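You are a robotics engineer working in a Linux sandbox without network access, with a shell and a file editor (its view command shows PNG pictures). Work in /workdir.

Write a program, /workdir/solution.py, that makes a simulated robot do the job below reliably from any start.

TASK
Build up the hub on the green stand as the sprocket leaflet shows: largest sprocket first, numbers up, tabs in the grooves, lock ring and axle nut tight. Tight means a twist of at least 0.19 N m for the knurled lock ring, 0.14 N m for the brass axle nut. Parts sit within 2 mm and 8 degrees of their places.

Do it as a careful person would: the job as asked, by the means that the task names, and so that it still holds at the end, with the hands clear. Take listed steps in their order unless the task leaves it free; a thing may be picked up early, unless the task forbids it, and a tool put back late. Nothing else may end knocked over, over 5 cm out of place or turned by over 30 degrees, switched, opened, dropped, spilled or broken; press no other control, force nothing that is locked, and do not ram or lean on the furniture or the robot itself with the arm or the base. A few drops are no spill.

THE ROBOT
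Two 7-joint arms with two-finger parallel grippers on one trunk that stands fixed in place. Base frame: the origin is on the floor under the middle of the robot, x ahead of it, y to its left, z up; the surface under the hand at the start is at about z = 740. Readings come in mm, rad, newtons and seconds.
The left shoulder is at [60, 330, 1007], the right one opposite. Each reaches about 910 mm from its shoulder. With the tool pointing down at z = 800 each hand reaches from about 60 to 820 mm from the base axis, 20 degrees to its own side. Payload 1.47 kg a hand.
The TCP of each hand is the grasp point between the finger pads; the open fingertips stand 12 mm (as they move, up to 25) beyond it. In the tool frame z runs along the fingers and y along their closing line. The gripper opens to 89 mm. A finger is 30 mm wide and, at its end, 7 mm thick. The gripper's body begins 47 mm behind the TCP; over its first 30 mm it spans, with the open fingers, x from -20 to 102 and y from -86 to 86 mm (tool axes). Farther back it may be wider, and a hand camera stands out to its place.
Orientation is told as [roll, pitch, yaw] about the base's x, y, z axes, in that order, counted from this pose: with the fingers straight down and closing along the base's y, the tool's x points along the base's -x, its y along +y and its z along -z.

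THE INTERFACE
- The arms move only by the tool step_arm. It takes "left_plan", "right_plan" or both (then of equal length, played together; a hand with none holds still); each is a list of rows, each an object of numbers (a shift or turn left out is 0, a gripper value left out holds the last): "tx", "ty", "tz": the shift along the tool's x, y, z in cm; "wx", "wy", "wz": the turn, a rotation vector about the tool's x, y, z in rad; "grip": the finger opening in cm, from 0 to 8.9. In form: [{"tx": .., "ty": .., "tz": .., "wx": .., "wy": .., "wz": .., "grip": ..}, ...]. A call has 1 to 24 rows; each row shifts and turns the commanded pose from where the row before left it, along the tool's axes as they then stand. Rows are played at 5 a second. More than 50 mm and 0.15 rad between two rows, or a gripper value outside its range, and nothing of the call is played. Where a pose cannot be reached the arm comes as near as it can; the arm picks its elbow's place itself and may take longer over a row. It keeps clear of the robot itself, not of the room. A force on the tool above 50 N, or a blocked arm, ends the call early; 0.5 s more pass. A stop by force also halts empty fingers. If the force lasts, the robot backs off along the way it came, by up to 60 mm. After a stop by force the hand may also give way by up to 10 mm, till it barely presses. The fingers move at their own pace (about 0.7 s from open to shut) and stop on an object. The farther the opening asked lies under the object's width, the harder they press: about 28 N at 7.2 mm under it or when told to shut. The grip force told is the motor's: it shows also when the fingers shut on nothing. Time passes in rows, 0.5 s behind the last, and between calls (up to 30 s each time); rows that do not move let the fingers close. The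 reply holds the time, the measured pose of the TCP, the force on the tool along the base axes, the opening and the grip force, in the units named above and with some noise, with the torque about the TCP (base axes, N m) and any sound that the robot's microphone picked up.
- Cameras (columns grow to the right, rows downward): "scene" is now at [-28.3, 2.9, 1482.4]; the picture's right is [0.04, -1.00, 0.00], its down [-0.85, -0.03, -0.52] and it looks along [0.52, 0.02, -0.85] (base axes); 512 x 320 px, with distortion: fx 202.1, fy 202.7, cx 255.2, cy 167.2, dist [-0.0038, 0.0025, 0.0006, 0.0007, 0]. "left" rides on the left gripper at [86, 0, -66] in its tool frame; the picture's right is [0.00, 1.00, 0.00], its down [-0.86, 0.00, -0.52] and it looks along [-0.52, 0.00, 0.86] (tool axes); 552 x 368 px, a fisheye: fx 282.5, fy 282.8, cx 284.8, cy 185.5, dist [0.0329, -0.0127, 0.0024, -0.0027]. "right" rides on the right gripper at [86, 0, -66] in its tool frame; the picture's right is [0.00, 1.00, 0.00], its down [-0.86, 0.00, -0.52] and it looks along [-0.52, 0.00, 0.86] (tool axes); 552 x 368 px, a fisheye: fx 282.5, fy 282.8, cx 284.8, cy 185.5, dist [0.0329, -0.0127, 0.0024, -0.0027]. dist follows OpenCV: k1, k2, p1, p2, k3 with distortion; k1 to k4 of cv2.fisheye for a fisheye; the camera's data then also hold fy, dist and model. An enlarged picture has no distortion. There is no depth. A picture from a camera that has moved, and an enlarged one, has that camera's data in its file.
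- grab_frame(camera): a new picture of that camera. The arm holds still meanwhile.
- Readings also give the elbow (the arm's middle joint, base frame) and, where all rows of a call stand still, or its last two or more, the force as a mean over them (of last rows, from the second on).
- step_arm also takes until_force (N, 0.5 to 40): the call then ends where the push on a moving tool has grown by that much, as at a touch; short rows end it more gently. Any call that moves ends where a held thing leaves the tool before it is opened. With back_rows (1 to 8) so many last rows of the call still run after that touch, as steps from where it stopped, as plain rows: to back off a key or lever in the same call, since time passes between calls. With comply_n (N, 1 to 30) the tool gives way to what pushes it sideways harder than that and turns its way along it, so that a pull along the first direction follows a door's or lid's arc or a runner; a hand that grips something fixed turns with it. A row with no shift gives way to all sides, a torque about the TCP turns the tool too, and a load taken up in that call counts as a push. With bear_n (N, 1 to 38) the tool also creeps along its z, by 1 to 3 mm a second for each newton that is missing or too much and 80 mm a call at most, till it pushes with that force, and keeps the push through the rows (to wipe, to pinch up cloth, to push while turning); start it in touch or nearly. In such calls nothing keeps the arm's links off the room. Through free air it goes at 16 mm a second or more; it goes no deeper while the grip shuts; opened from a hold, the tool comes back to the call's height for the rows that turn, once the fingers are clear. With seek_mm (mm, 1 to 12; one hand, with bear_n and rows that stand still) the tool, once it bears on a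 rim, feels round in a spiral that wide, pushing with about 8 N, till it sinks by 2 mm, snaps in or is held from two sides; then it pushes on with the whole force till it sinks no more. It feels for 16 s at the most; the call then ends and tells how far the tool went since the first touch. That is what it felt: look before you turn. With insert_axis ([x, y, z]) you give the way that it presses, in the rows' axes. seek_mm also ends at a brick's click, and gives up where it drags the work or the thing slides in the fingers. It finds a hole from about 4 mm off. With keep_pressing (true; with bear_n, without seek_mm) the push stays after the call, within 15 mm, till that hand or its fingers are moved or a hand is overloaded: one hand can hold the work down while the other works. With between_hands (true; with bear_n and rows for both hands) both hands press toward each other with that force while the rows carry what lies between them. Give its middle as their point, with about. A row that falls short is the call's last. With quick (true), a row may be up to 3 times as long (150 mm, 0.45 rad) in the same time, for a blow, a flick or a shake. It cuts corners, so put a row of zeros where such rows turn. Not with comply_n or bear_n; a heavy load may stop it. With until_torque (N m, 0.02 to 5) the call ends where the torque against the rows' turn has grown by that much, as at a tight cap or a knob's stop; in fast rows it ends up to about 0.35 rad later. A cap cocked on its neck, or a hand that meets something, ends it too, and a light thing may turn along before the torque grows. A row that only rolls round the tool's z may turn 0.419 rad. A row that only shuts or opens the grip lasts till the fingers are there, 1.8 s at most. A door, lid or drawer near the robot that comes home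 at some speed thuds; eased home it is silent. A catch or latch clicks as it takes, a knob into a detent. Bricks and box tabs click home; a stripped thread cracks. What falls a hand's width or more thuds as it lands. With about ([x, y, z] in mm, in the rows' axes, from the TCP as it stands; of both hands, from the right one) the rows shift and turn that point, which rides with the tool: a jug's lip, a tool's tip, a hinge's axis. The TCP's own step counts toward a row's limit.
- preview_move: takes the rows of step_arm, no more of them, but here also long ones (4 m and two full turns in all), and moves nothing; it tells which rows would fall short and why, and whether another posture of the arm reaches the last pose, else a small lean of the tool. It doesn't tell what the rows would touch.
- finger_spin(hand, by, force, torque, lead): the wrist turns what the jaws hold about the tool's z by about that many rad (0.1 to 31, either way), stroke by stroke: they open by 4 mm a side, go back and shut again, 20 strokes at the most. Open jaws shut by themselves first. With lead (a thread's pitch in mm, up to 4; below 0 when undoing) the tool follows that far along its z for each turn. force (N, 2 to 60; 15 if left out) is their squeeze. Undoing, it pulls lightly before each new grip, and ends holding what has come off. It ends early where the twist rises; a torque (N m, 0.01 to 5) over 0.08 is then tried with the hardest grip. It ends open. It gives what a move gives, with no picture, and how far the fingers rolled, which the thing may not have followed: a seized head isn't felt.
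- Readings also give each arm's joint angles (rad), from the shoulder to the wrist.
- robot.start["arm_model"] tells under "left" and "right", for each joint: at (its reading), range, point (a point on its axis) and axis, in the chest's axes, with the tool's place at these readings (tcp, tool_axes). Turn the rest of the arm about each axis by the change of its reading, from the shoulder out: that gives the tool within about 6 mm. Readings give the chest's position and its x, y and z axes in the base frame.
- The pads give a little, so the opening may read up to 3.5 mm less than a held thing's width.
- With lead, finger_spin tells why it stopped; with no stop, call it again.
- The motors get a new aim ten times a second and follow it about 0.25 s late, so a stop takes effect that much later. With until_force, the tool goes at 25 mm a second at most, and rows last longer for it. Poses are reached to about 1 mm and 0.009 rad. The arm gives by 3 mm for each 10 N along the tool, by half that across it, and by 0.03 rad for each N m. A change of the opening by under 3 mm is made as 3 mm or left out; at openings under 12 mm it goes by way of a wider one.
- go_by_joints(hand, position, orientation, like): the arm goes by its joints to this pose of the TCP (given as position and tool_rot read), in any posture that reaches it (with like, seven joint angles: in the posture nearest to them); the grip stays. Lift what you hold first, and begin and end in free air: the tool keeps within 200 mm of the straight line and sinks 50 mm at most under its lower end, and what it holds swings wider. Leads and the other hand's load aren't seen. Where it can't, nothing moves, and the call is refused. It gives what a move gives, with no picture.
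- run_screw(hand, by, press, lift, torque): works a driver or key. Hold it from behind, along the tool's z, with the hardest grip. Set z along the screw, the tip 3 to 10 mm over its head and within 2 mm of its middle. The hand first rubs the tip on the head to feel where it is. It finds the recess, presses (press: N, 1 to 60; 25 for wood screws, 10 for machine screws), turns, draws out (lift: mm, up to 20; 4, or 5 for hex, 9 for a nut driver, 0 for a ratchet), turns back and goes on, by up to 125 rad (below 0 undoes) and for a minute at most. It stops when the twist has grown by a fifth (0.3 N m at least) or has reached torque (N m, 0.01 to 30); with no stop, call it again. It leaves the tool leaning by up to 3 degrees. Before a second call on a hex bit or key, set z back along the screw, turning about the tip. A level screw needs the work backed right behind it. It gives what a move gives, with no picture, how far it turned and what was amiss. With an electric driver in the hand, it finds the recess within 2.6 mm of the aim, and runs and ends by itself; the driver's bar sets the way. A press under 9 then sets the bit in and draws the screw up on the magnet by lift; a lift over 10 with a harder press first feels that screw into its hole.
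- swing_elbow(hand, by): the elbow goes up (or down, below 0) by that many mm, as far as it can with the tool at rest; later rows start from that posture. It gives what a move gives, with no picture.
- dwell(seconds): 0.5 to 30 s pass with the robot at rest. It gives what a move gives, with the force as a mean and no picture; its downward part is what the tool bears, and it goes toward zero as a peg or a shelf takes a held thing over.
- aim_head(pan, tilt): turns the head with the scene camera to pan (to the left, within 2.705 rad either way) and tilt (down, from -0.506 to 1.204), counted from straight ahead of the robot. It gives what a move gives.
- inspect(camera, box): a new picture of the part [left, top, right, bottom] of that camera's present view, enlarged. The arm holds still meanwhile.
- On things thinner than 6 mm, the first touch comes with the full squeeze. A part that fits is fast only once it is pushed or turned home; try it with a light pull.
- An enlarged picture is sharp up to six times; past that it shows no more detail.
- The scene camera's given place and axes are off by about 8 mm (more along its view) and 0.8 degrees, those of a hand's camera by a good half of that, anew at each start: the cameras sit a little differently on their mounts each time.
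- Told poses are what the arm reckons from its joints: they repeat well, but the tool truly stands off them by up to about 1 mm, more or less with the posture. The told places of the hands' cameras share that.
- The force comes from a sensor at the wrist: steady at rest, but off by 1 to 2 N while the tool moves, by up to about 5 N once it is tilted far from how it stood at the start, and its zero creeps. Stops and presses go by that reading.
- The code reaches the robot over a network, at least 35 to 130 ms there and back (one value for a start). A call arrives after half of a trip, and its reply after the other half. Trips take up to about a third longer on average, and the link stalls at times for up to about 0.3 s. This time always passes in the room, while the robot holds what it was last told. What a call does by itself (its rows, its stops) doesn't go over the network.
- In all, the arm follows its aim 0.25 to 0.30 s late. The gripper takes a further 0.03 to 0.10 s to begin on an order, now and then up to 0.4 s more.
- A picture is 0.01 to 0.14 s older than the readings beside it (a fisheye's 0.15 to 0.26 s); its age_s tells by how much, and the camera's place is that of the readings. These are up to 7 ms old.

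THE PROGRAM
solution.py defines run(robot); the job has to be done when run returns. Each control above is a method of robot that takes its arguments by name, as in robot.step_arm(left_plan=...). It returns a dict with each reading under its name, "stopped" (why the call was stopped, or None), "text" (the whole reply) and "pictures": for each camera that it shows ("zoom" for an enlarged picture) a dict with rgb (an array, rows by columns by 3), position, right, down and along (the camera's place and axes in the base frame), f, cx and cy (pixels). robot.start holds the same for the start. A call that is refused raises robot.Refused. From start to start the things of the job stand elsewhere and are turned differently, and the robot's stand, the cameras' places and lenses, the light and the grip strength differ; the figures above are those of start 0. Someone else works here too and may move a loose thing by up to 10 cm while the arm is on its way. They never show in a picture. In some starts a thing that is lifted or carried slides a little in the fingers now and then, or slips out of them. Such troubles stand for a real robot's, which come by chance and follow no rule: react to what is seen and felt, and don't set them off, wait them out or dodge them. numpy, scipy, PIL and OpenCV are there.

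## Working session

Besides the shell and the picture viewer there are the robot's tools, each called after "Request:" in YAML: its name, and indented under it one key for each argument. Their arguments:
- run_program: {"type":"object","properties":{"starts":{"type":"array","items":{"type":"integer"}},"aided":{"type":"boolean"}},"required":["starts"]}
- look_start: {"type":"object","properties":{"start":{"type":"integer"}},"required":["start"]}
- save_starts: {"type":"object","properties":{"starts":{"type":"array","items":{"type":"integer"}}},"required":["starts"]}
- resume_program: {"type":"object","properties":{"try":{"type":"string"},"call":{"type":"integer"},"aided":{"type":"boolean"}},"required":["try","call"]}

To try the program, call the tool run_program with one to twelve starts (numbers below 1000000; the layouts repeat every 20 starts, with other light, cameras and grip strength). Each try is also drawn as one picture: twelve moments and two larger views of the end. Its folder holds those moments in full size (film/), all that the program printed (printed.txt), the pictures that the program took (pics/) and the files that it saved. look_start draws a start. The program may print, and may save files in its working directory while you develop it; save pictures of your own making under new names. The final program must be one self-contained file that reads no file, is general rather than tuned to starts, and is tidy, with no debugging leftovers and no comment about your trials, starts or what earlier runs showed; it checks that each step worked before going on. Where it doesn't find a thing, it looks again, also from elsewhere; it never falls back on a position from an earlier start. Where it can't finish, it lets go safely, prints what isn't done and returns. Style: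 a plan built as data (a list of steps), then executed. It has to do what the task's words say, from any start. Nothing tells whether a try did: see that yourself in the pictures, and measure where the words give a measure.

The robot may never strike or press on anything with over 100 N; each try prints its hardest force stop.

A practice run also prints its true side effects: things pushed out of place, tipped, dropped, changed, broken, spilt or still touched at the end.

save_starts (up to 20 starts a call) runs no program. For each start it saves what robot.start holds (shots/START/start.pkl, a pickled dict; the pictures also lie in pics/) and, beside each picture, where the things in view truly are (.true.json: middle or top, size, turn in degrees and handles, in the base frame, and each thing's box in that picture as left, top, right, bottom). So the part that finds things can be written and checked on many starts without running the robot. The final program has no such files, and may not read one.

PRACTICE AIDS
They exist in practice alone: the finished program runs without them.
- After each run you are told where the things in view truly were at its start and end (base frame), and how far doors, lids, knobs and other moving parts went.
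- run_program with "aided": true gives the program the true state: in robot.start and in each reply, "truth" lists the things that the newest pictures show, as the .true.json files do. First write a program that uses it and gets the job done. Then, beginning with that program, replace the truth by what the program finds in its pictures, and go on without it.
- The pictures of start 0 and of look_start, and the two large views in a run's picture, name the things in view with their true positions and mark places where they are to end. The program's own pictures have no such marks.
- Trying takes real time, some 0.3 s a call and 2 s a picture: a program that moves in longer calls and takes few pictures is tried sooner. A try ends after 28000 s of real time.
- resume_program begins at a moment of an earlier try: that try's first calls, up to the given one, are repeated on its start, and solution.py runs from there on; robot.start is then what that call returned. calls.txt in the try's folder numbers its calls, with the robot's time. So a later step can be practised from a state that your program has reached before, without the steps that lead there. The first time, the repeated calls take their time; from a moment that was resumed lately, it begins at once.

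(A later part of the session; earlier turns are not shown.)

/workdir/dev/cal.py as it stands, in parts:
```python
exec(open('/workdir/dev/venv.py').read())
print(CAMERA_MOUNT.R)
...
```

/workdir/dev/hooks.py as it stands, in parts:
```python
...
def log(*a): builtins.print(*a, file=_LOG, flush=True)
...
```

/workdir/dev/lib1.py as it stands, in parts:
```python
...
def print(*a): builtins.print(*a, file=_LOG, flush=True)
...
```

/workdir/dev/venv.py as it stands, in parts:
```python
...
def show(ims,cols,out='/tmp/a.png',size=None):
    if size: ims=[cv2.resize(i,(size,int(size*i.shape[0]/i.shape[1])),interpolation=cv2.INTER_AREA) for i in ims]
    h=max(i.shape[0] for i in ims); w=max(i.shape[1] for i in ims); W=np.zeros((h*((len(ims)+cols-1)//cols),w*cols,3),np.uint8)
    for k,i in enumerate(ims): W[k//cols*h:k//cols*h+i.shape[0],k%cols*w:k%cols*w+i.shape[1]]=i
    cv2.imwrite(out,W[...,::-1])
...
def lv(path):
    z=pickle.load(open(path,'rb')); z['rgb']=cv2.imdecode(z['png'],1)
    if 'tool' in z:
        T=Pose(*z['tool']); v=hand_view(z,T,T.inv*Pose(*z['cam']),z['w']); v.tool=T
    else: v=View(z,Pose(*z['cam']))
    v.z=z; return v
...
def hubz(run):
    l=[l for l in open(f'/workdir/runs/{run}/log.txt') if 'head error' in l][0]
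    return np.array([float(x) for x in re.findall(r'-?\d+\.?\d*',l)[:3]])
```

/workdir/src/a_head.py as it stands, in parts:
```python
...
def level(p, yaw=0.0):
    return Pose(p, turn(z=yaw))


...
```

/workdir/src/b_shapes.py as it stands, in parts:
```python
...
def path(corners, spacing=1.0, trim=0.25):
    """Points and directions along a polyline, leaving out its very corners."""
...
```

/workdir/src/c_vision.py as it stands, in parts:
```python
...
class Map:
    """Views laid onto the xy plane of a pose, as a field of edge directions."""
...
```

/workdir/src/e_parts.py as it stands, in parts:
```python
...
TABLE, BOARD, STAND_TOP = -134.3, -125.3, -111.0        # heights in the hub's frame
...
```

```bash
cd /workdir; ls -t dev | head; for f in dev/t14.py dev/t15.py dev/t17.py dev/t18.py dev/hooks.py dev/venv.py; do echo "## $f"; cat $f; done; ls runs | tail -32; ls /tmp/*.py
```

```text
t18.py
t17.py
t16.py
t15.py
t14.py
t13.py
pv.py
sheet.py
final.sh
res.py
## dev/t14.py

def subplan(kinds):
    full, plan = build_plan(), []
    for kind in kinds:
        step = [s for s in full if s.kind is kind][0]; full.remove(step)
        plan.append(step)
    return plan + full

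def lay(job, x, y):
    hold = job.hold; lying = hold.arm.aim * hold.part
    goal = level(job.bench([x, y, BOARD + hold.kind.height]), lying.yaw)
    tools = [goal * turn_ * hold.part.inv for turn_ in yawed([0, .5, -.5, 1, -1, 2, -2, 3])]
    job.put_down([t for t in tools if hold.arm.reaches(t) and job.room(job.swept(t, hold.grasp), [0, 0], 0) > 2])

BASE = dict(pitch=0.0, inset=15, to=30, start=0)
VARIANTS = [dict(to=10), dict(to=18), dict(pitch=0.16, inset=12, to=18), dict(pitch=0.45, inset=2, to=28, start=8), dict(pitch=0.8, inset=0, to=28, start=8), dict(pitch=0.8, inset=0, to=23, start=8)]
LIMIT = 9 * 60

def trial(job, arm, kind, pose, v, heading):
    grasps = [corner_grasp(yaw, v['pitch'], v['start'], 4, v['inset']) for yaw in spins(6)]
    grasp = min(grasps, key=lambda g: abs(arm.heading(pose * g.tool) - heading))
    tool = pose * grasp.tool
    arm.move(tool + 12 * UP, opening=v['start']); arm.grip(v['start'])
    arm.feel(tool + -2 * UP, 2.5, step=1.5); top = arm.aim
    z0 = arm.pose.p[2]
    out = [arm.pose([-15, 0, fingertip(arm.opening)])[2] - pose.p[2], arm.reading("wrist_force")[2]]
    arm.play([{}] * 3, bear_n=3) if False else None
    rows, arm.aim = arm.rows_through([top + -1.0 * UP], 2); arm.play(rows + [{}, {}])
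    arm.grip(v['to']); w = arm.opening
    out += [w, float(arm.reading("finger_force")), arm.pose.p[2] - z0, arm.reading("wrist_force")[2]]
    arm.aim = Pose(arm.pose.p, top.R); held = 0
    if w < v['to'] - 1:
        rows, arm.aim = arm.rows_through([top + 8 * UP], 4); up = top + 20 * UP
        more, arm.aim = arm.rows_through([up], 8); st = arm.play(rows + more + [{}] * 2)
        if abs(arm.opening - w) < 0.9:
            held = 1
            sway = [up * Pose([0, 10 * s, 0], turn(0.05 * s, 0.05 * s, 0.15 * s)) for s in (1, -1, 1, -1, 1, -1)] + [up]
            rows, arm.aim = arm.rows_through(sway, 10); st = arm.play(rows + [{}] * 2)
            if abs(arm.opening - w) < 0.9: held = 2
        out += [arm.opening, float(arm.reading("finger_force"))]
        arm.aim = Pose(arm.pose.p, top.R)
        if held == 2: arm.feel(top + 1.5 * UP, 3, step=4)
    arm.aim = arm.pose; rows, arm.aim = arm.rows_through([arm.aim + 10 * UP], 5); arm.play([{"grip": v['start'] / 10}] + rows + [{}] * 2); arm.aim, arm.rests = arm.pose, 1
    arm.grip(80)
    note('EXP', kind.name[:2], {k: x for k, x in v.items() if x != BASE[k]}, 'held', held, np.array(out))

def run(robot):
    K = {k.corners: k for k in SPROCKETS}; L = layout(robot); t0 = _time.time()
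    kind = K[{3: 12, 2: 15, 7: 13, 0: 17, 5: 19}.get(L, 12)]
    job = Job(robot, subplan([kind])); job.prepare()
    rng = np.random.default_rng(L)
    job.take(job.find(kind)); lay(job, 112, -45)
    s = job.find(kind); pose = s.pose; z = pose.p[2]; note('LAID', pose.p - job.hub.p, pose.tilt)
    arm, grasp, _ = job.choose_grasp(kind, pose, 0); first = arm.heading(pose * grasp.tool)
    while True:
        for k in rng.permutation(len(VARIANTS)):
            if _time.time() - t0 > LIMIT: return
            try:
                grasp = min(kind.low_grasps, key=lambda g: abs(arm.heading(pose * g.tool) - first))
                arm.move(arm.aim.at_height(job.way_in(pose * grasp.tool, grasp, CLOSE).p[2]), job.way_in(pose * grasp.tool, grasp, CLOSE))
                view = arm.look(pose.p, kind.radius + 20)
                new, sup = fit_part(view, kind, level(pose.p, pose.yaw).at_height(z), 16)
                if sup < 0.5 or abs(new.p[2] - z) > 3:
                    note('LOST', sup, new.p); job.remember(kind, pose); pose = job.find(kind).pose
                    if pose.tilt > 0.06 or math.dist(pose.p, s.pose.p) > 25:
                        job.remember(kind, pose); job.take(job.find(kind)); job.hold.part = job.hold.part; lay(job, 112, -45); pose = job.find(kind).pose
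                    pose = level(pose.p, pose.yaw); job.travel(arm, pose * grasp.tool + 60 * UP)
                    continue
                pose = level(along_sight(view, new, z - new.p[2]).p, new.yaw)
                trial(job, arm, kind, pose, {**BASE, **VARIANTS[k]}, first + rng.uniform(-0.3, 0.3))
            except Trouble as e:
                note('TROUBLE', e); job.back_off()
                if isinstance(e, Missing): return
## dev/t15.py

def run(robot):
    job = Job(robot, build_plan())
    arm = job.arms[1]
    for a in job.arms: a.unfold()
    stand = job.locate_stand(); job.hub = job.bench = level(stand - STAND_TOP * UP)
    job.travel(arm, Pose(job.hub.p + [-60, arm.side * 60, 130], tool_axes(arm.side * math.pi / 2)))
    arm.calibrate(); job.measure_hub(arm); job.measure_hub(arm)
    top = job.hub([0, 0, AXLE_TOP]); axes = tool_axes(arm.side * math.pi / 2)
    arm.grip(40); w = arm.opening; note('opening', w)
    def at(x, y, rise): return Pose(top - axes @ [x, y, fingertip(w) + rise], axes)
    arm.move(at(0, 0, 20))
    def probe(tag, x, y):
        arm.move(arm.aim.at_height(at(x, y, 1.5).p[2]), at(x, y, 1.5))
        hit = arm.feel(at(x, y, -6), 1.2, step=0.4)
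        q = arm.pose.inv(top)
        note('P', tag, int(hit), np.array([q[0], abs(q[1]) - w / 2, q[2] - fingertip(w)]), arm.reading('wrist_force'))
    for s in np.arange(-5.8, 13.1, 0.4):
        if s < -1.5 or s > 7.4 or round(s / 0.4 + .5) % 3 == 0: probe('y0', 0, w / 2 + s)
    for x in (-10, -14):
        for s in np.arange(-5.8, -1.9, 0.4): probe(f'y{x}', x, w / 2 + s)
    for s in np.arange(-5.8, -1.9, 0.4): probe('other', 0, -w / 2 - s)
    for x in np.arange(-21, -12.9, 0.5): probe('x', x, w / 2 + 2.5)
    for x in np.arange(-19, -6, 1.0): probe('xin', x, w / 2 - 4.3)
    for x in np.arange(21, 14.9, -1): probe('x+', x, w / 2 + 2.5)
    arm.move(arm.aim + 60 * UP)
## dev/t17.py

def subplan(kinds):
    full, plan = build_plan(), []
    for kind in kinds:
        step = [s for s in full if s.kind is kind][0]; full.remove(step)
        plan.append(step)
    return plan + full

def lay(job, x, y):
    hold = job.hold; lying = hold.arm.aim * hold.part
    goal = level(job.bench([x, y, BOARD + hold.kind.height]), lying.yaw)
    tools = [goal * turn_ * hold.part.inv for turn_ in yawed([0, .3, -.3, .6, -.6, 1, -1, 1.3, -1.3, 1.6, -1.6, 2, -2, 2.5, -2.5, 3])]
    job.put_down([t for t in tools if hold.arm.reaches(t) and job.room(job.swept(t, hold.grasp), [0, 0], 0) > -1])

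BASE = dict(pitch=0.95, inset=2.8, press=0, squeeze=8, gap=6, vertex=0, bear=0, roll=0)
VARIANTS = [dict(squeeze=-0.4), dict(squeeze=0.4), dict(squeeze=1.2), dict(pitch=1.07, squeeze=0.4), dict(pitch=1.07, squeeze=8), dict(pitch=0.6, inset=2, squeeze=0.4), dict(inset=6, squeeze=8)]
LIMIT = 11 * 60

def trial(job, arm, kind, pose, v, heading):
    n = 12 if kind.corners >= 19 else 18; w = kind.grasps[0].width / (math.cos(math.pi / n) if v['vertex'] else 1)
    grasps = [corner_grasp(yaw, v['pitch'], w, 4, v['inset']) for yaw in spins(n, math.pi / 2 + math.pi / n * (1 - v['vertex']))]
    grasp = min(grasps, key=lambda g: abs(arm.heading(pose * g.tool) - heading))
    tool = pose * grasp.tool * Pose(R=turn(x=v['roll']))
    if job.hub_clearance(job.swept(tool, grasp), 0) < 2 or not job.gets_to(arm, tool): return note('SKIP')
    arm.move(tool + 7 * UP, opening=w + v['gap'])
    arm.feel(tool + -2 * UP, 2.5, step=1.5); top = arm.aim
    if v['press']: rows, arm.aim = arm.rows_through([top + -v['press'] * UP], 2); arm.play(rows + [{}, {}])
    if v['bear']: arm.play([{}] * 6, bear_n=v['bear'])
    z0 = arm.pose.p[2]
    out = [arm.pose([-15, 0, fingertip(arm.opening)])[2] - pose.p[2], arm.reading("wrist_force")[2], 100 * arm.pose.R[2, 1], 10 * arm.pose.R[:, 0] @ arm.reading("torque")]
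    if v['bear']: arm.play([{"grip": round((w - v['squeeze']) / 10, 2)}, {}, {}], bear_n=v['bear'])
    else: arm.grip(w - v['squeeze'])
    dw = arm.opening - w
    out += [dw, float(arm.reading("finger_force")), arm.pose.p[2] - z0, arm.reading("wrist_force")[2], 10 * arm.pose.R[:, 0] @ arm.reading("torque")]
    arm.aim = Pose(arm.pose.p, top.R); held = 0
    if dw > -3.5 and arm.reading("finger_force") > 1:
        rows, arm.aim = arm.rows_through([top + 8 * UP], 4); up = top + 24 * UP
        more, arm.aim = arm.rows_through([up], 8); st = arm.play(rows + more + [{}] * 2)
        if arm.reading("finger_force") > 1 and not st:
            held = 1
            sway = [up * Pose([0, 6 * s, 0], turn(0.03 * s, 0.05 * s, 0.05 * s)) for s in (1, -1) * 5] + [up]
            rows, arm.aim = arm.rows_through(sway, 4); st = arm.play(rows + [{}] * 2)
            if arm.reading("finger_force") > 1 and not st: held = 2
        out += [arm.opening - w, float(arm.reading("finger_force"))]
        arm.aim = Pose(arm.pose.p, top.R)
        if held == 2: arm.feel(top + 1.5 * UP, 3, step=4)
    arm.aim = arm.pose; rows, arm.aim = arm.rows_through([arm.aim + 6 * UP], 6); arm.play([{"grip": round((w + 6) / 10, 2)}] + rows + [{}] * 2); arm.aim, arm.rests = arm.pose, 1
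    note('EXP', kind.name[:2], {k: x for k, x in v.items() if x != BASE[k]}, 'held', held, np.array(out))

def run(robot):
    K = {k.corners: k for k in SPROCKETS}; L = layout(robot); t0 = _time.time()
    kind = K[{3: 12, 2: 15, 7: 13, 0: 17, 5: 19}.get(L, 12)]
    job = Job(robot, subplan([kind])); job.prepare()
    rng = np.random.default_rng(L)
    job.take(job.find(kind)); lay(job, -27, 252)
    s = job.find(kind); pose = s.pose; z = pose.p[2]; note('LAID', pose.p - job.hub.p, pose.tilt)
    arm, grasp, _ = job.choose_grasp(kind, pose, 0); first = arm.heading(pose * grasp.tool)
    while True:
        for k in rng.permutation(len(VARIANTS)):
            if _time.time() - t0 > LIMIT: return
            try:
                grasp = min(kind.flat_grasps, key=lambda g: abs(arm.heading(pose * g.tool) - first))
                if job.hub_clearance(job.swept(pose * grasp.tool, grasp), 0) < 2: return note('TOO NEAR')
                job.travel(arm, job.way_in(pose * grasp.tool, grasp, CLOSE))
                view = arm.look(pose.p, kind.radius + 20)
                new, sup = fit_part(view, kind, level(pose.p, pose.yaw).at_height(z), 16)
                if sup < 0.5 or abs(new.p[2] - z) > 3:
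                    note('LOST', sup, new.p); job.remember(kind, pose); pose = job.find(kind).pose
                    if pose.tilt > 0.06 or math.dist(pose.p, s.pose.p) > 25:
                        job.remember(kind, pose); job.take(job.find(kind)); job.hold.part = job.hold.part; lay(job, -27, 252); pose = job.find(kind).pose
                    pose = level(pose.p, pose.yaw)
                    continue
                pose = level(along_sight(view, new, z - new.p[2]).p, new.yaw)
                trial(job, arm, kind, pose, {**BASE, **VARIANTS[k]}, first)
            except Trouble as e:
                note('TROUBLE', e); return job.back_off()
## dev/t18.py

def subplan(kinds):
    full, plan = build_plan(), []
    for kind in kinds:
        step = [s for s in full if s.kind is kind][0]; full.remove(step)
        plan.append(step)
    return plan + full

def run(robot):
    K = {k.corners: k for k in SPROCKETS}; L = layout(robot); t0 = _time.time()
    kind = K[17]; w = kind.grasps[0].width
    job = Job(robot, subplan([kind])); job.prepare()
    s = job.find(kind); pose = level(s.pose.p, s.pose.yaw)
    arm, grasp, room = job.best_grasp(kind.flat_grasps, pose, 0, 1); first = arm.heading(pose * grasp.tool); note('ROOM', room, first)
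    def tool_for(th, width, depth, inset):
        grasps = [corner_grasp(yaw, th, width, depth, inset) for yaw in spins(18, math.pi / 2 + math.pi / 18)]
        return pose * min(grasps, key=lambda g: abs(arm.heading(pose * g.tool) - first)).tool
    for th in ((0.95, 0.16, 0.55) if L == 0 else (1.1, 0.75, 0.35)):
        job.travel(arm, tool_for(th, w, -22, 0), opening=w + 6)
        view = arm.look(pose.p, kind.radius + 12); new, sup = fit_part(view, kind, pose, 6)
        pose = level(along_sight(view, new, pose.p[2] - new.p[2]).p, new.yaw)
        arm.grip(33); arm.move(tool_for(th, arm.opening, -4, 0)); arm.feel(tool_for(th, arm.opening, 3, 0), 1.2, step=0.4)
        top = arm.pose([-15, 0, fingertip(arm.opening)])[2]; note('TOP', th, top - pose.p[2], sup)
        arm.move(tool_for(th, w, -6, 0)); arm.grip(w + 6)
        for rep in range(2):
          for depth in (2.0, 2.8):
            for squeeze in (0.2, 2, 8):
                arm.move(tool_for(th, w, -22, 0))
                view = arm.look(pose.p, kind.radius + 12); new, sup = fit_part(view, kind, pose, 6)
                if sup < 0.5 or new.tilt > 0.1: return note('LOST', sup)
                pose = level(along_sight(view, new, pose.p[2] - new.p[2]).p, new.yaw)
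                goal = tool_for(th, w, depth + pose.p[2] - top, 2 * math.sin(th))
                arm.move(goal + 5 * UP, goal, step=6, until_force=4)
                err = goal.p[2] - arm.pose.p[2]
                if abs(err) > 0.15: rows, arm.aim = arm.rows_through([arm.aim + err * UP], 2); arm.play(rows + [{}, {}])
                d0 = top - arm.pose([-15, 0, fingertip(w)])[2]; z0 = arm.pose.p[2]; f0 = arm.reading('wrist_force')[2]
                arm.grip(w - squeeze)
                out = [d0, arm.opening - w, float(arm.reading('finger_force')), arm.pose.p[2] - z0, arm.reading('wrist_force')[2] - f0]
                rows, arm.aim = arm.rows_through([arm.aim + 2.5 * UP], 2); st = arm.play(rows + [{}] * 20)
                out += [arm.opening - w, float(arm.reading('finger_force'))]
                note('EXP', th, depth, squeeze, 'OUT' if st else 'in ', np.array(out))
                arm.aim = Pose(arm.pose.p, goal.R); rows, arm.aim = arm.rows_through([arm.aim + 8 * UP], 8)
                arm.grip(w + 6); arm.play(rows)
## dev/hooks.py


# ======== dev hooks
import builtins, pickle, time as _time
np.set_printoptions(suppress=True, precision=2, linewidth=200)
_LOG = open('log.txt', 'a')
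def log(*a): builtins.print(*a, file=_LOG, flush=True)
_N = [0, 0]
_call = Link.__call__
def _logged(self, control, **a):
    _N[0] += 1
    try: r = _call(self, control, **a)
    except Trouble as e: log('#', _N[0], control, 'REFUSED', e); raise
    h = a.get('hand') or ('left' if 'left_plan' in a else 'right' if 'right_plan' in a else None)
    if control == 'preview_move': 'every row is in reach' in r['text'] or log('#', _N[0], 'PREVIEW', r['text'][:400])
    elif h:
        extra = {k: v for k, v in a.items() if k not in ('hand', 'left_plan', 'right_plan', 'like', 'position', 'orientation')}
        log(f"#{_N[0]} t={r['time']} {control[:4]} {h[0]} n={len(a.get(h+'_plan', []))} {extra or ''} p{r[h+'_position']} r{r[h+'_tool_rot']} F{r[h+'_wrist_force']} T{r[h+'_torque']} w={r[h+'_grip_width']} gf={r[h+'_finger_force']} q7={r[h+'_joint angles'][6]} {(r['stopped'] or '').replace('the force on the tool changed by as much as was asked; the commanded pose now lies on the row','F').replace(' hand)',')').replace('stopped in row','STOP')[:400].split(chr(39)+'s line')[0]} {r.get('sound', '')}")
        if control == 'finger_spin': log('   ', {k: v for k, v in r.items() if not k.startswith(('left', 'right', 'chest', 'head', 'text', 'pictures', 'truth'))})
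    return r
Link.__call__ = _logged
_vinit = View.__init__
def _vsave(self, picture, camera):
    _vinit(self, picture, camera); self.n = _N[0]
View.__init__ = _vsave
def dump(name, view, **more):
    ok, buf = cv2.imencode('.png', view.rgb)
    pickle.dump(dict(png=buf, f=view.f, cx=view.centre[0], cy=view.centre[1], cam=(view.camera.p, view.camera.R), **more), open(name + '.pkl', 'wb'))
_look = Arm.look
def _looked(self, point, radius):
    v = _look(self, point, radius); dump(f'v{_N[0]:03d}', v, tool=(self.pose.p, self.pose.R), w=self.opening, P=np.array(point), arm=self.name); return v
Arm.look = _looked
_hlook = Head.look
def _hlooked(self, points=None):
    v = _hlook(self, points)
    if v is not None: dump(f'h{_N[0]:03d}', v)
    return v
Head.look = _hlooked
def note(*a): log('   *', *[np.round(x, 2) if isinstance(x, (float, np.floating, np.ndarray)) else x for x in a])
_survey = Job.survey
def _surveyed(self, *a):
    _survey(self, *a); note('hub', self.hub.p, self.hub.yaw, 'head error', self.head_error, [(h.p, round(h.yaw, 3)) for h in self.hubs.values()])
    for k in dict.fromkeys(s.kind for s in self.sightings): note(k.name, *[f'{s.score:.2f}{(s.pose.p - self.hub.p)[:2].round()}' for s in self.sightings if s.kind is k])
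Job.survey = _surveyed
def print(*a):
    if not str(a[0]).startswith('trying again'): builtins.print(*a)
## dev/venv.py
import pickle,glob,sys,time,os
for _f in sorted(glob.glob('/workdir/src/[a-z]_*.py')): exec(open(_f).read())
np.set_printoptions(suppress=True, precision=2, linewidth=200)
def note(*a): print('   *', *[np.round(x, 2) if isinstance(x, (float, np.floating, np.ndarray)) else x for x in a])
def ld(s,n,run='019'): return pickle.load(open(f'/workdir/runs/{run}_start{s}/{n}.pkl','rb'))
def draw(view,shape,pose,col=(255,0,255),scale=1,im=None):
    if im is None: im=cv2.resize(view.rgb,None,fx=scale,fy=scale,interpolation=cv2.INTER_CUBIC).copy()
    P,T=shape(pose.inv(view.camera.p)); uv=view.pixels(pose(P)); uv=uv[view.shows(uv)]
    for u,v in (uv+.5)*scale-.5: im[int(round(v)),int(round(u))]=col; im[int(round(v))-1,int(round(u))]=col
    return im
def show(ims,cols,out='/tmp/a.png',size=None):
    if size: ims=[cv2.resize(i,(size,int(size*i.shape[0]/i.shape[1])),interpolation=cv2.INTER_AREA) for i in ims]
    h=max(i.shape[0] for i in ims); w=max(i.shape[1] for i in ims); W=np.zeros((h*((len(ims)+cols-1)//cols),w*cols,3),np.uint8)
    for k,i in enumerate(ims): W[k//cols*h:k//cols*h+i.shape[0],k%cols*w:k%cols*w+i.shape[1]]=i
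    cv2.imwrite(out,W[...,::-1])
STARTS=[0,1,4,5,6,8,10,12]
def mounts(): return {k:Pose(*v) for k,v in pickle.load(open('/tmp/mounts.pkl','rb')).items()}
def hv(s,n,run='019'):
    z=ld(s,n,run); return hand_view(z,Pose(*z['tcp']),MOUNTS[s,n.split('_')[0]],z['w']),z
def lv(path):
    z=pickle.load(open(path,'rb')); z['rgb']=cv2.imdecode(z['png'],1)
    if 'tool' in z:
        T=Pose(*z['tool']); v=hand_view(z,T,T.inv*Pose(*z['cam']),z['w']); v.tool=T
    else: v=View(z,Pose(*z['cam']))
    v.z=z; return v
class FakeRobot:
    Refused=KeyError
    def __init__(s,n=0): s.start=pickle.load(open(f'/workdir/shots/{n}/start.pkl','rb'))
import re
def tagged(run,pat,step=None):
    """(view, line) for the notes that match, within steps whose title matches"""
    n=0; on=step is None; out=[]
    for l in open(f'/workdir/runs/{run}/log.txt').read().split('\n'):
        m=re.match(r'# ?(\d+)',l)
        if m: n=int(m[1])
        if step and '=====' in l: on=bool(re.search(step,l))
        if on and re.search(r'\* '+pat,l):
            for k in (1,2):
                f=f'/workdir/runs/{run}/v{n+k+(pat.startswith("hub")):03d}.pkl'
                if os.path.exists(f): out.append((lv(f),l)); break
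    return out
def hubz(run):
    l=[l for l in open(f'/workdir/runs/{run}/log.txt') if 'head error' in l][0]
    return np.array([float(x) for x in re.findall(r'-?\d+\.?\d*',l)[:3]])
043_start211
044_start304
044_start306
044_start312
044_start313
044_start315
044_start317
045_start403
045_start410
045_start414
045_start416
045_start418
045_start419
046_start2
046_start403
047_start2
047_start403
048_start0
048_start2
048_start403
048_start7
049_start0
049_start2
050_start0
051_start0
051_start7
052_start0
052_start2
053_start0
053_start7
054_start0
054_start7
/tmp/chk.py
/tmp/chk2.py
/tmp/cov.py
/tmp/e.py
/tmp/e1.py
/tmp/e2.py
/tmp/e3.py
/tmp/f.py
/tmp/p.py
/tmp/prof.py
/tmp/q.py
/tmp/r.py
/tmp/r2.py
/tmp/reach.py
/tmp/t.py
/tmp/v.py
/tmp/w.py
/tmp/x.py
```

View /workdir/start0/pics/000_scene.png

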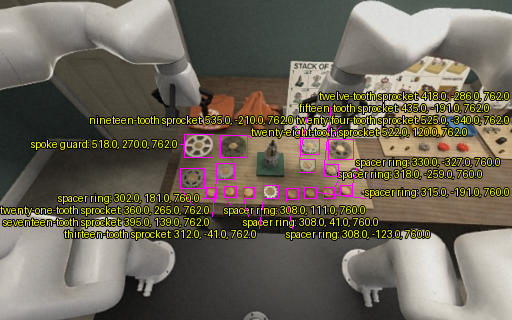

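```bash
cd /workdir; for r in 046_start2 046_start403 047_start2 047_start403 048_start0 048_start2 048_start7 048_start403 052_start0 052_start2 053_start0 053_start7; do echo "## $r"; grep -h "EXP" runs/$r/log.txt | sed -e 's/ \[.*//' -e 's/   \* EXP//' | sort | uniq -c | cut -c1-140; done
```

```text
## 046_start2
      1  15 {'bear': 10} held 0
      1  15 {'bear': 10} held 1
      3  15 {'inset': -2.5} held 0
      1  15 {'pitch': 0, 'inset': 15, 'press': 4} held 0
      2  15 {'pitch': 0, 'inset': 15} held 0
      3  15 {'pitch': 0.07, 'inset': 4, 'press': 2} held 0
      2  15 {'pitch': 0.07} held 0
      2  15 {'pitch': 0.7, 'inset': -1} held 0
      1  15 {'press': -0.6, 'gap': 3.5} held 1
      1  15 {'press': -0.6, 'gap': 3.5} held 2
      1  15 {'squeeze': 2} held 1
      2  15 {'squeeze': 2} held 2
      2  15 {'vertex': 1} held 0
## 046_start403
      1  12 {'bear': 10} held 0
      1  12 {'bear': 10} held 2
      2  12 {'inset': -2.5} held 0
      1  12 {'pitch': 0, 'inset': 15, 'press': 4} held 0
      2  12 {'pitch': 0, 'inset': 15} held 0
      2  12 {'pitch': 0.07, 'inset': 4, 'press': 2} held 0
      1  12 {'pitch': 0.07} held 0
      2  12 {'pitch': 0.7, 'inset': -1} held 0
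      1  12 {'press': -0.6, 'gap': 3.5} held 0
      1  12 {'press': -0.6, 'gap': 3.5} held 1
      1  12 {'squeeze': 2} held 0
      1  12 {'squeeze': 2} held 2
      2  12 {'vertex': 1} held 0
      1  12 {} held 0
      1  12 {} held 1
## 047_start2
      3  15 {'pitch': 0, 'inset': 15, 'squeeze': 1} held 0
      4  15 {'pitch': 0.24, 'squeeze': 0.3, 'gap': 3.5} held 0
      4  15 {'pitch': 0.3, 'squeeze': 1} held 0
      3  15 {'press': -0.3, 'squeeze': 1, 'gap': 3.5} held 0
      3  15 {'press': 3, 'squeeze': 1} held 0
      1  15 {'press': 3, 'squeeze': 1} held 2
      2  15 {'squeeze': 0.3} held 0
      1  15 {'squeeze': 0.3} held 2
      2  15 {'squeeze': 1} held 0
      2  15 {'squeeze': 1} held 2
## 047_start403
      3  12 {'pitch': 0, 'inset': 15, 'squeeze': 1} held 0
      1  12 {'pitch': 0.24, 'squeeze': 0.3, 'gap': 3.5} held 0
      2  12 {'pitch': 0.24, 'squeeze': 0.3, 'gap': 3.5} held 1
      3  12 {'pitch': 0.3, 'squeeze': 1} held 0
      2  12 {'press': -0.3, 'squeeze': 1, 'gap': 3.5} held 0
      1  12 {'press': 3, 'squeeze': 1} held 0
      1  12 {'press': 3, 'squeeze': 1} held 1
      1  12 {'press': 3, 'squeeze': 1} held 2
      1  12 {'squeeze': 0.3} held 0
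      1  12 {'squeeze': 0.3} held 1
      1  12 {'squeeze': 1} held 0
      1  12 {'squeeze': 1} held 2
## 048_start0
      7  17 {'inset': -3} held 0
      8  17 {'inset': 3.5} held 0
      8  17 {'pitch': 0.11} held 0
      7  17 {'pitch': 0.21} held 0
      1  17 {'pitch': 0.21} held 1
      8  17 {'vertex': 1} held 0
      6  17 {} held 0
      1  17 {} held 1
## 048_start2
      6  15 {'inset': -3} held 0
      1  15 {'inset': -3} held 2
      6  15 {'inset': 3.5} held 0
      6  15 {'pitch': 0.11} held 0
      1  15 {'pitch': 0.11} held 2
      5  15 {'pitch': 0.21} held 0
      1  15 {'pitch': 0.21} held 1
      1  15 {'pitch': 0.21} held 2
      7  15 {'vertex': 1} held 0
      7  15 {} held 0
## 048_start7
## 048_start403
      6  12 {'inset': -3} held 0
      6  12 {'inset': 3.5} held 0
      2  12 {'pitch': 0.11} held 0
      1  12 {'pitch': 0.11} held 1
      2  12 {'pitch': 0.11} held 2
      2  12 {'pitch': 0.21} held 0
      2  12 {'pitch': 0.21} held 1
      1  12 {'pitch': 0.21} held 2
      5  12 {'vertex': 1} held 0
      4  12 {} held 0
      1  12 {} held 1
      1  12 {} held 2
## 052_start0
      1  17 {'squeeze': 2.5} held 0
## 052_start2
      1  15 {'inset': -1, 'squeeze': 2.5} held 0
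      1  15 {'squeeze': 2.5} held 0
## 053_start0
      1  17 {'inset': 6} held 0
      1  17 {'squeeze': 1.2} held 0
## 053_start7
      1  13 {'inset': 6} held 0
      1  13 {'pitch': 0.6, 'inset': 2, 'squeeze': 0.4} held 0
      1  13 {'squeeze': -0.4} held 0
```

```bash
cd /workdir; grep -h "EXP\|TOP" runs/054_start0/log.txt runs/054_start7/log.txt | cut -c1-120 | awk '$5==8 || /TOP/'; cat dev/drops.py; cat dev/res.py
```

```text
   * TOP 0.95 -0.59 0.92
   * EXP 0.95 2.0 8 in  [ 2.57 -2.4  16.3   1.4   2.9  -2.4  16.  ]
   * EXP 0.95 2.8 8 in  [ 2.38 -1.8  16.9   0.4   2.5  -2.1  15.6 ]
   * EXP 0.95 2.0 8 in  [ 2.07 -7.7   0.2   0.   -0.2  -7.7   0.2 ]
   * TOP 1.1 -0.56 0.9
   * EXP 1.1 2.0 8 in  [ 1.9 -3.  15.8  0.8  2.4 -3.  15.3]
   * EXP 1.1 2.8 8 in  [ 2.52 -1.4  22.3   0.3  -0.1  -2.2  15.8 ]
   * EXP 1.1 2.0 8 in  [ 2.45 -1.8  16.    0.8   2.7  -2.2  15.1 ]
   * EXP 1.1 2.8 8 in  [ 2.82 -1.8  16.8   0.9   3.   -2.2  15.4 ]
   * TOP 0.75 -0.18 0.88
   * EXP 0.75 2.0 8 in  [ 1.49 -7.5   1.1   1.7   4.1  -7.5   1.3 ]
   * EXP 0.75 2.8 8 in  [ 3.49 -8.3   0.    0.3  -0.2  -8.3   0.  ]
import sys,re,glob
for f in sorted(glob.glob(f'/workdir/runs/{sys.argv[1]}_start*/log.txt')):
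    print('##',f.split('/')[-2]); line=''; on=False; pk=0
    for l in open(f):
        if '*' not in l[:5]: continue
        l=re.sub(r'\s+',' ',l[5:]).replace('[ ','[').replace(' ]',']').strip(); n=re.findall(r'-?\d+\.\d*',l)
        if l.startswith('====='):
            if on: print(line[:int(sys.argv[2]) if len(sys.argv)>2 else 300])
            line=l[6:].replace('-tooth sprocket','T')+': '; on=False
        elif l.startswith('DROP') or (l.startswith('TROUBLE the part slipped') and not on): on=True; line+='D'+str([round(float(x)) for x in n]).replace(' ','')+' '
        elif not on and not l.startswith(('TROUBLE','GIVING')): continue
        elif l.startswith('look'): line+=f'L({float(n[2]):.0f},{float(n[4]):.2f},{float(n[5]):.2f}) '.replace('0.','.')
        elif l.startswith('grasp'): line+=f'G{l[6]}{float(n[0]):.1f}r{float(re.findall(r"] (\S+)",l)[0]):.0f}'+'REV'*('REVERSED' in l)+' '
        elif l.startswith('closed'): line+=f'C({float(n[0]):.0f},{float(n[1]):.0f}) '
        elif l.startswith('round'): line+='R '
        elif l.startswith('hook'): line+='HOOK'+str([round(float(x)) for x in n[-3:]]).replace(' ','')+' '
        elif l.startswith('dragged'): line+='DRAG'+str([round(float(x)) for x in n[2:5]]).replace(' ','')+' '
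        elif l.startswith('behind'): line+='FLIP '
        elif l.startswith('seat'): line+=f'S({float(n[2]):.0f},{float(n[-1]):.1f}) '
        elif l.startswith('TROUBLE') and 'part slipped' not in l: on=True; line+='!'+' '.join(re.sub(r'the |\d+-tooth sprocket|spacer ring|TROUBLE ','',l).split()[:4])+'! '
        elif l.startswith('GIVING'): on=True; line=line.replace(': ',' FAIL: ',1) if not l.endswith('fine') else line
        elif l.startswith('UNFOLD'): line+='UNF '
    if on: print(line[:300])
import sys,re,glob,os
for d in sorted(glob.glob(f'/workdir/runs/{sys.argv[1]}_start*')):
    L=open(d+'/log.txt').read().split('\n'); N=[l for l in L if l.startswith('   *')]
    c=lambda p: sum(bool(re.search(p,l)) for l in N)
    spun=[l for l in N if 'spun' in l]
    print(d.split('/')[-1],'steps',c('====='),'pecks',c(r'\* peck'),'troubles',c('TROUBLE'),'rounds',c(r'\* round'),'unfold',c('UNFOLD'),'hooks',c(r'\* hook'),'giveup',c('GIVING'),'spun',[(re.findall(r'-?\d+\.\d+',l)[0],'T' if 'torque asked' in l else '-') for l in spun])
```

```bash
cd /workdir; cat > /tmp/far.py <<'E'
exec(open('/workdir/dev/venv.py').read())
ims=[]
for d in sorted(glob.glob('/workdir/runs/0[34]*_start*')):
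    hs=sorted(glob.glob(d+'/h*.pkl'))
    if len(hs)<7 or not os.path.exists(d+'/log.txt'): continue
    L=int(d.split('start')[-1])%20
    if L in [l for l,_ in ims]: continue
    try: hub=hubz(d.split('/')[-1])
    except Exception: continue
    views=[lv(h) for h in hs[:7]]
    m=Map(views,level(hub+[20,0,BOARD],-math.pi/2),(440,250),0.9)
    im=m.rgb[::-1].astype(np.uint8).copy(); cv2.putText(im,str(L),(5,25),0,1,(255,255,0),2); ims.append((L,im))
ims.sort(key=lambda x:x[0]); print([l for l,_ in ims])
show([i for l,i in ims if l in (2,3,8,10,14,16)],2,'/tmp/a.png')
E
python3 /tmp/far.py
```

```text
[0, 1, 2, 3, 4, 5, 6, 7, 8, 9, 10, 11, 12, 13, 14, 16]
```

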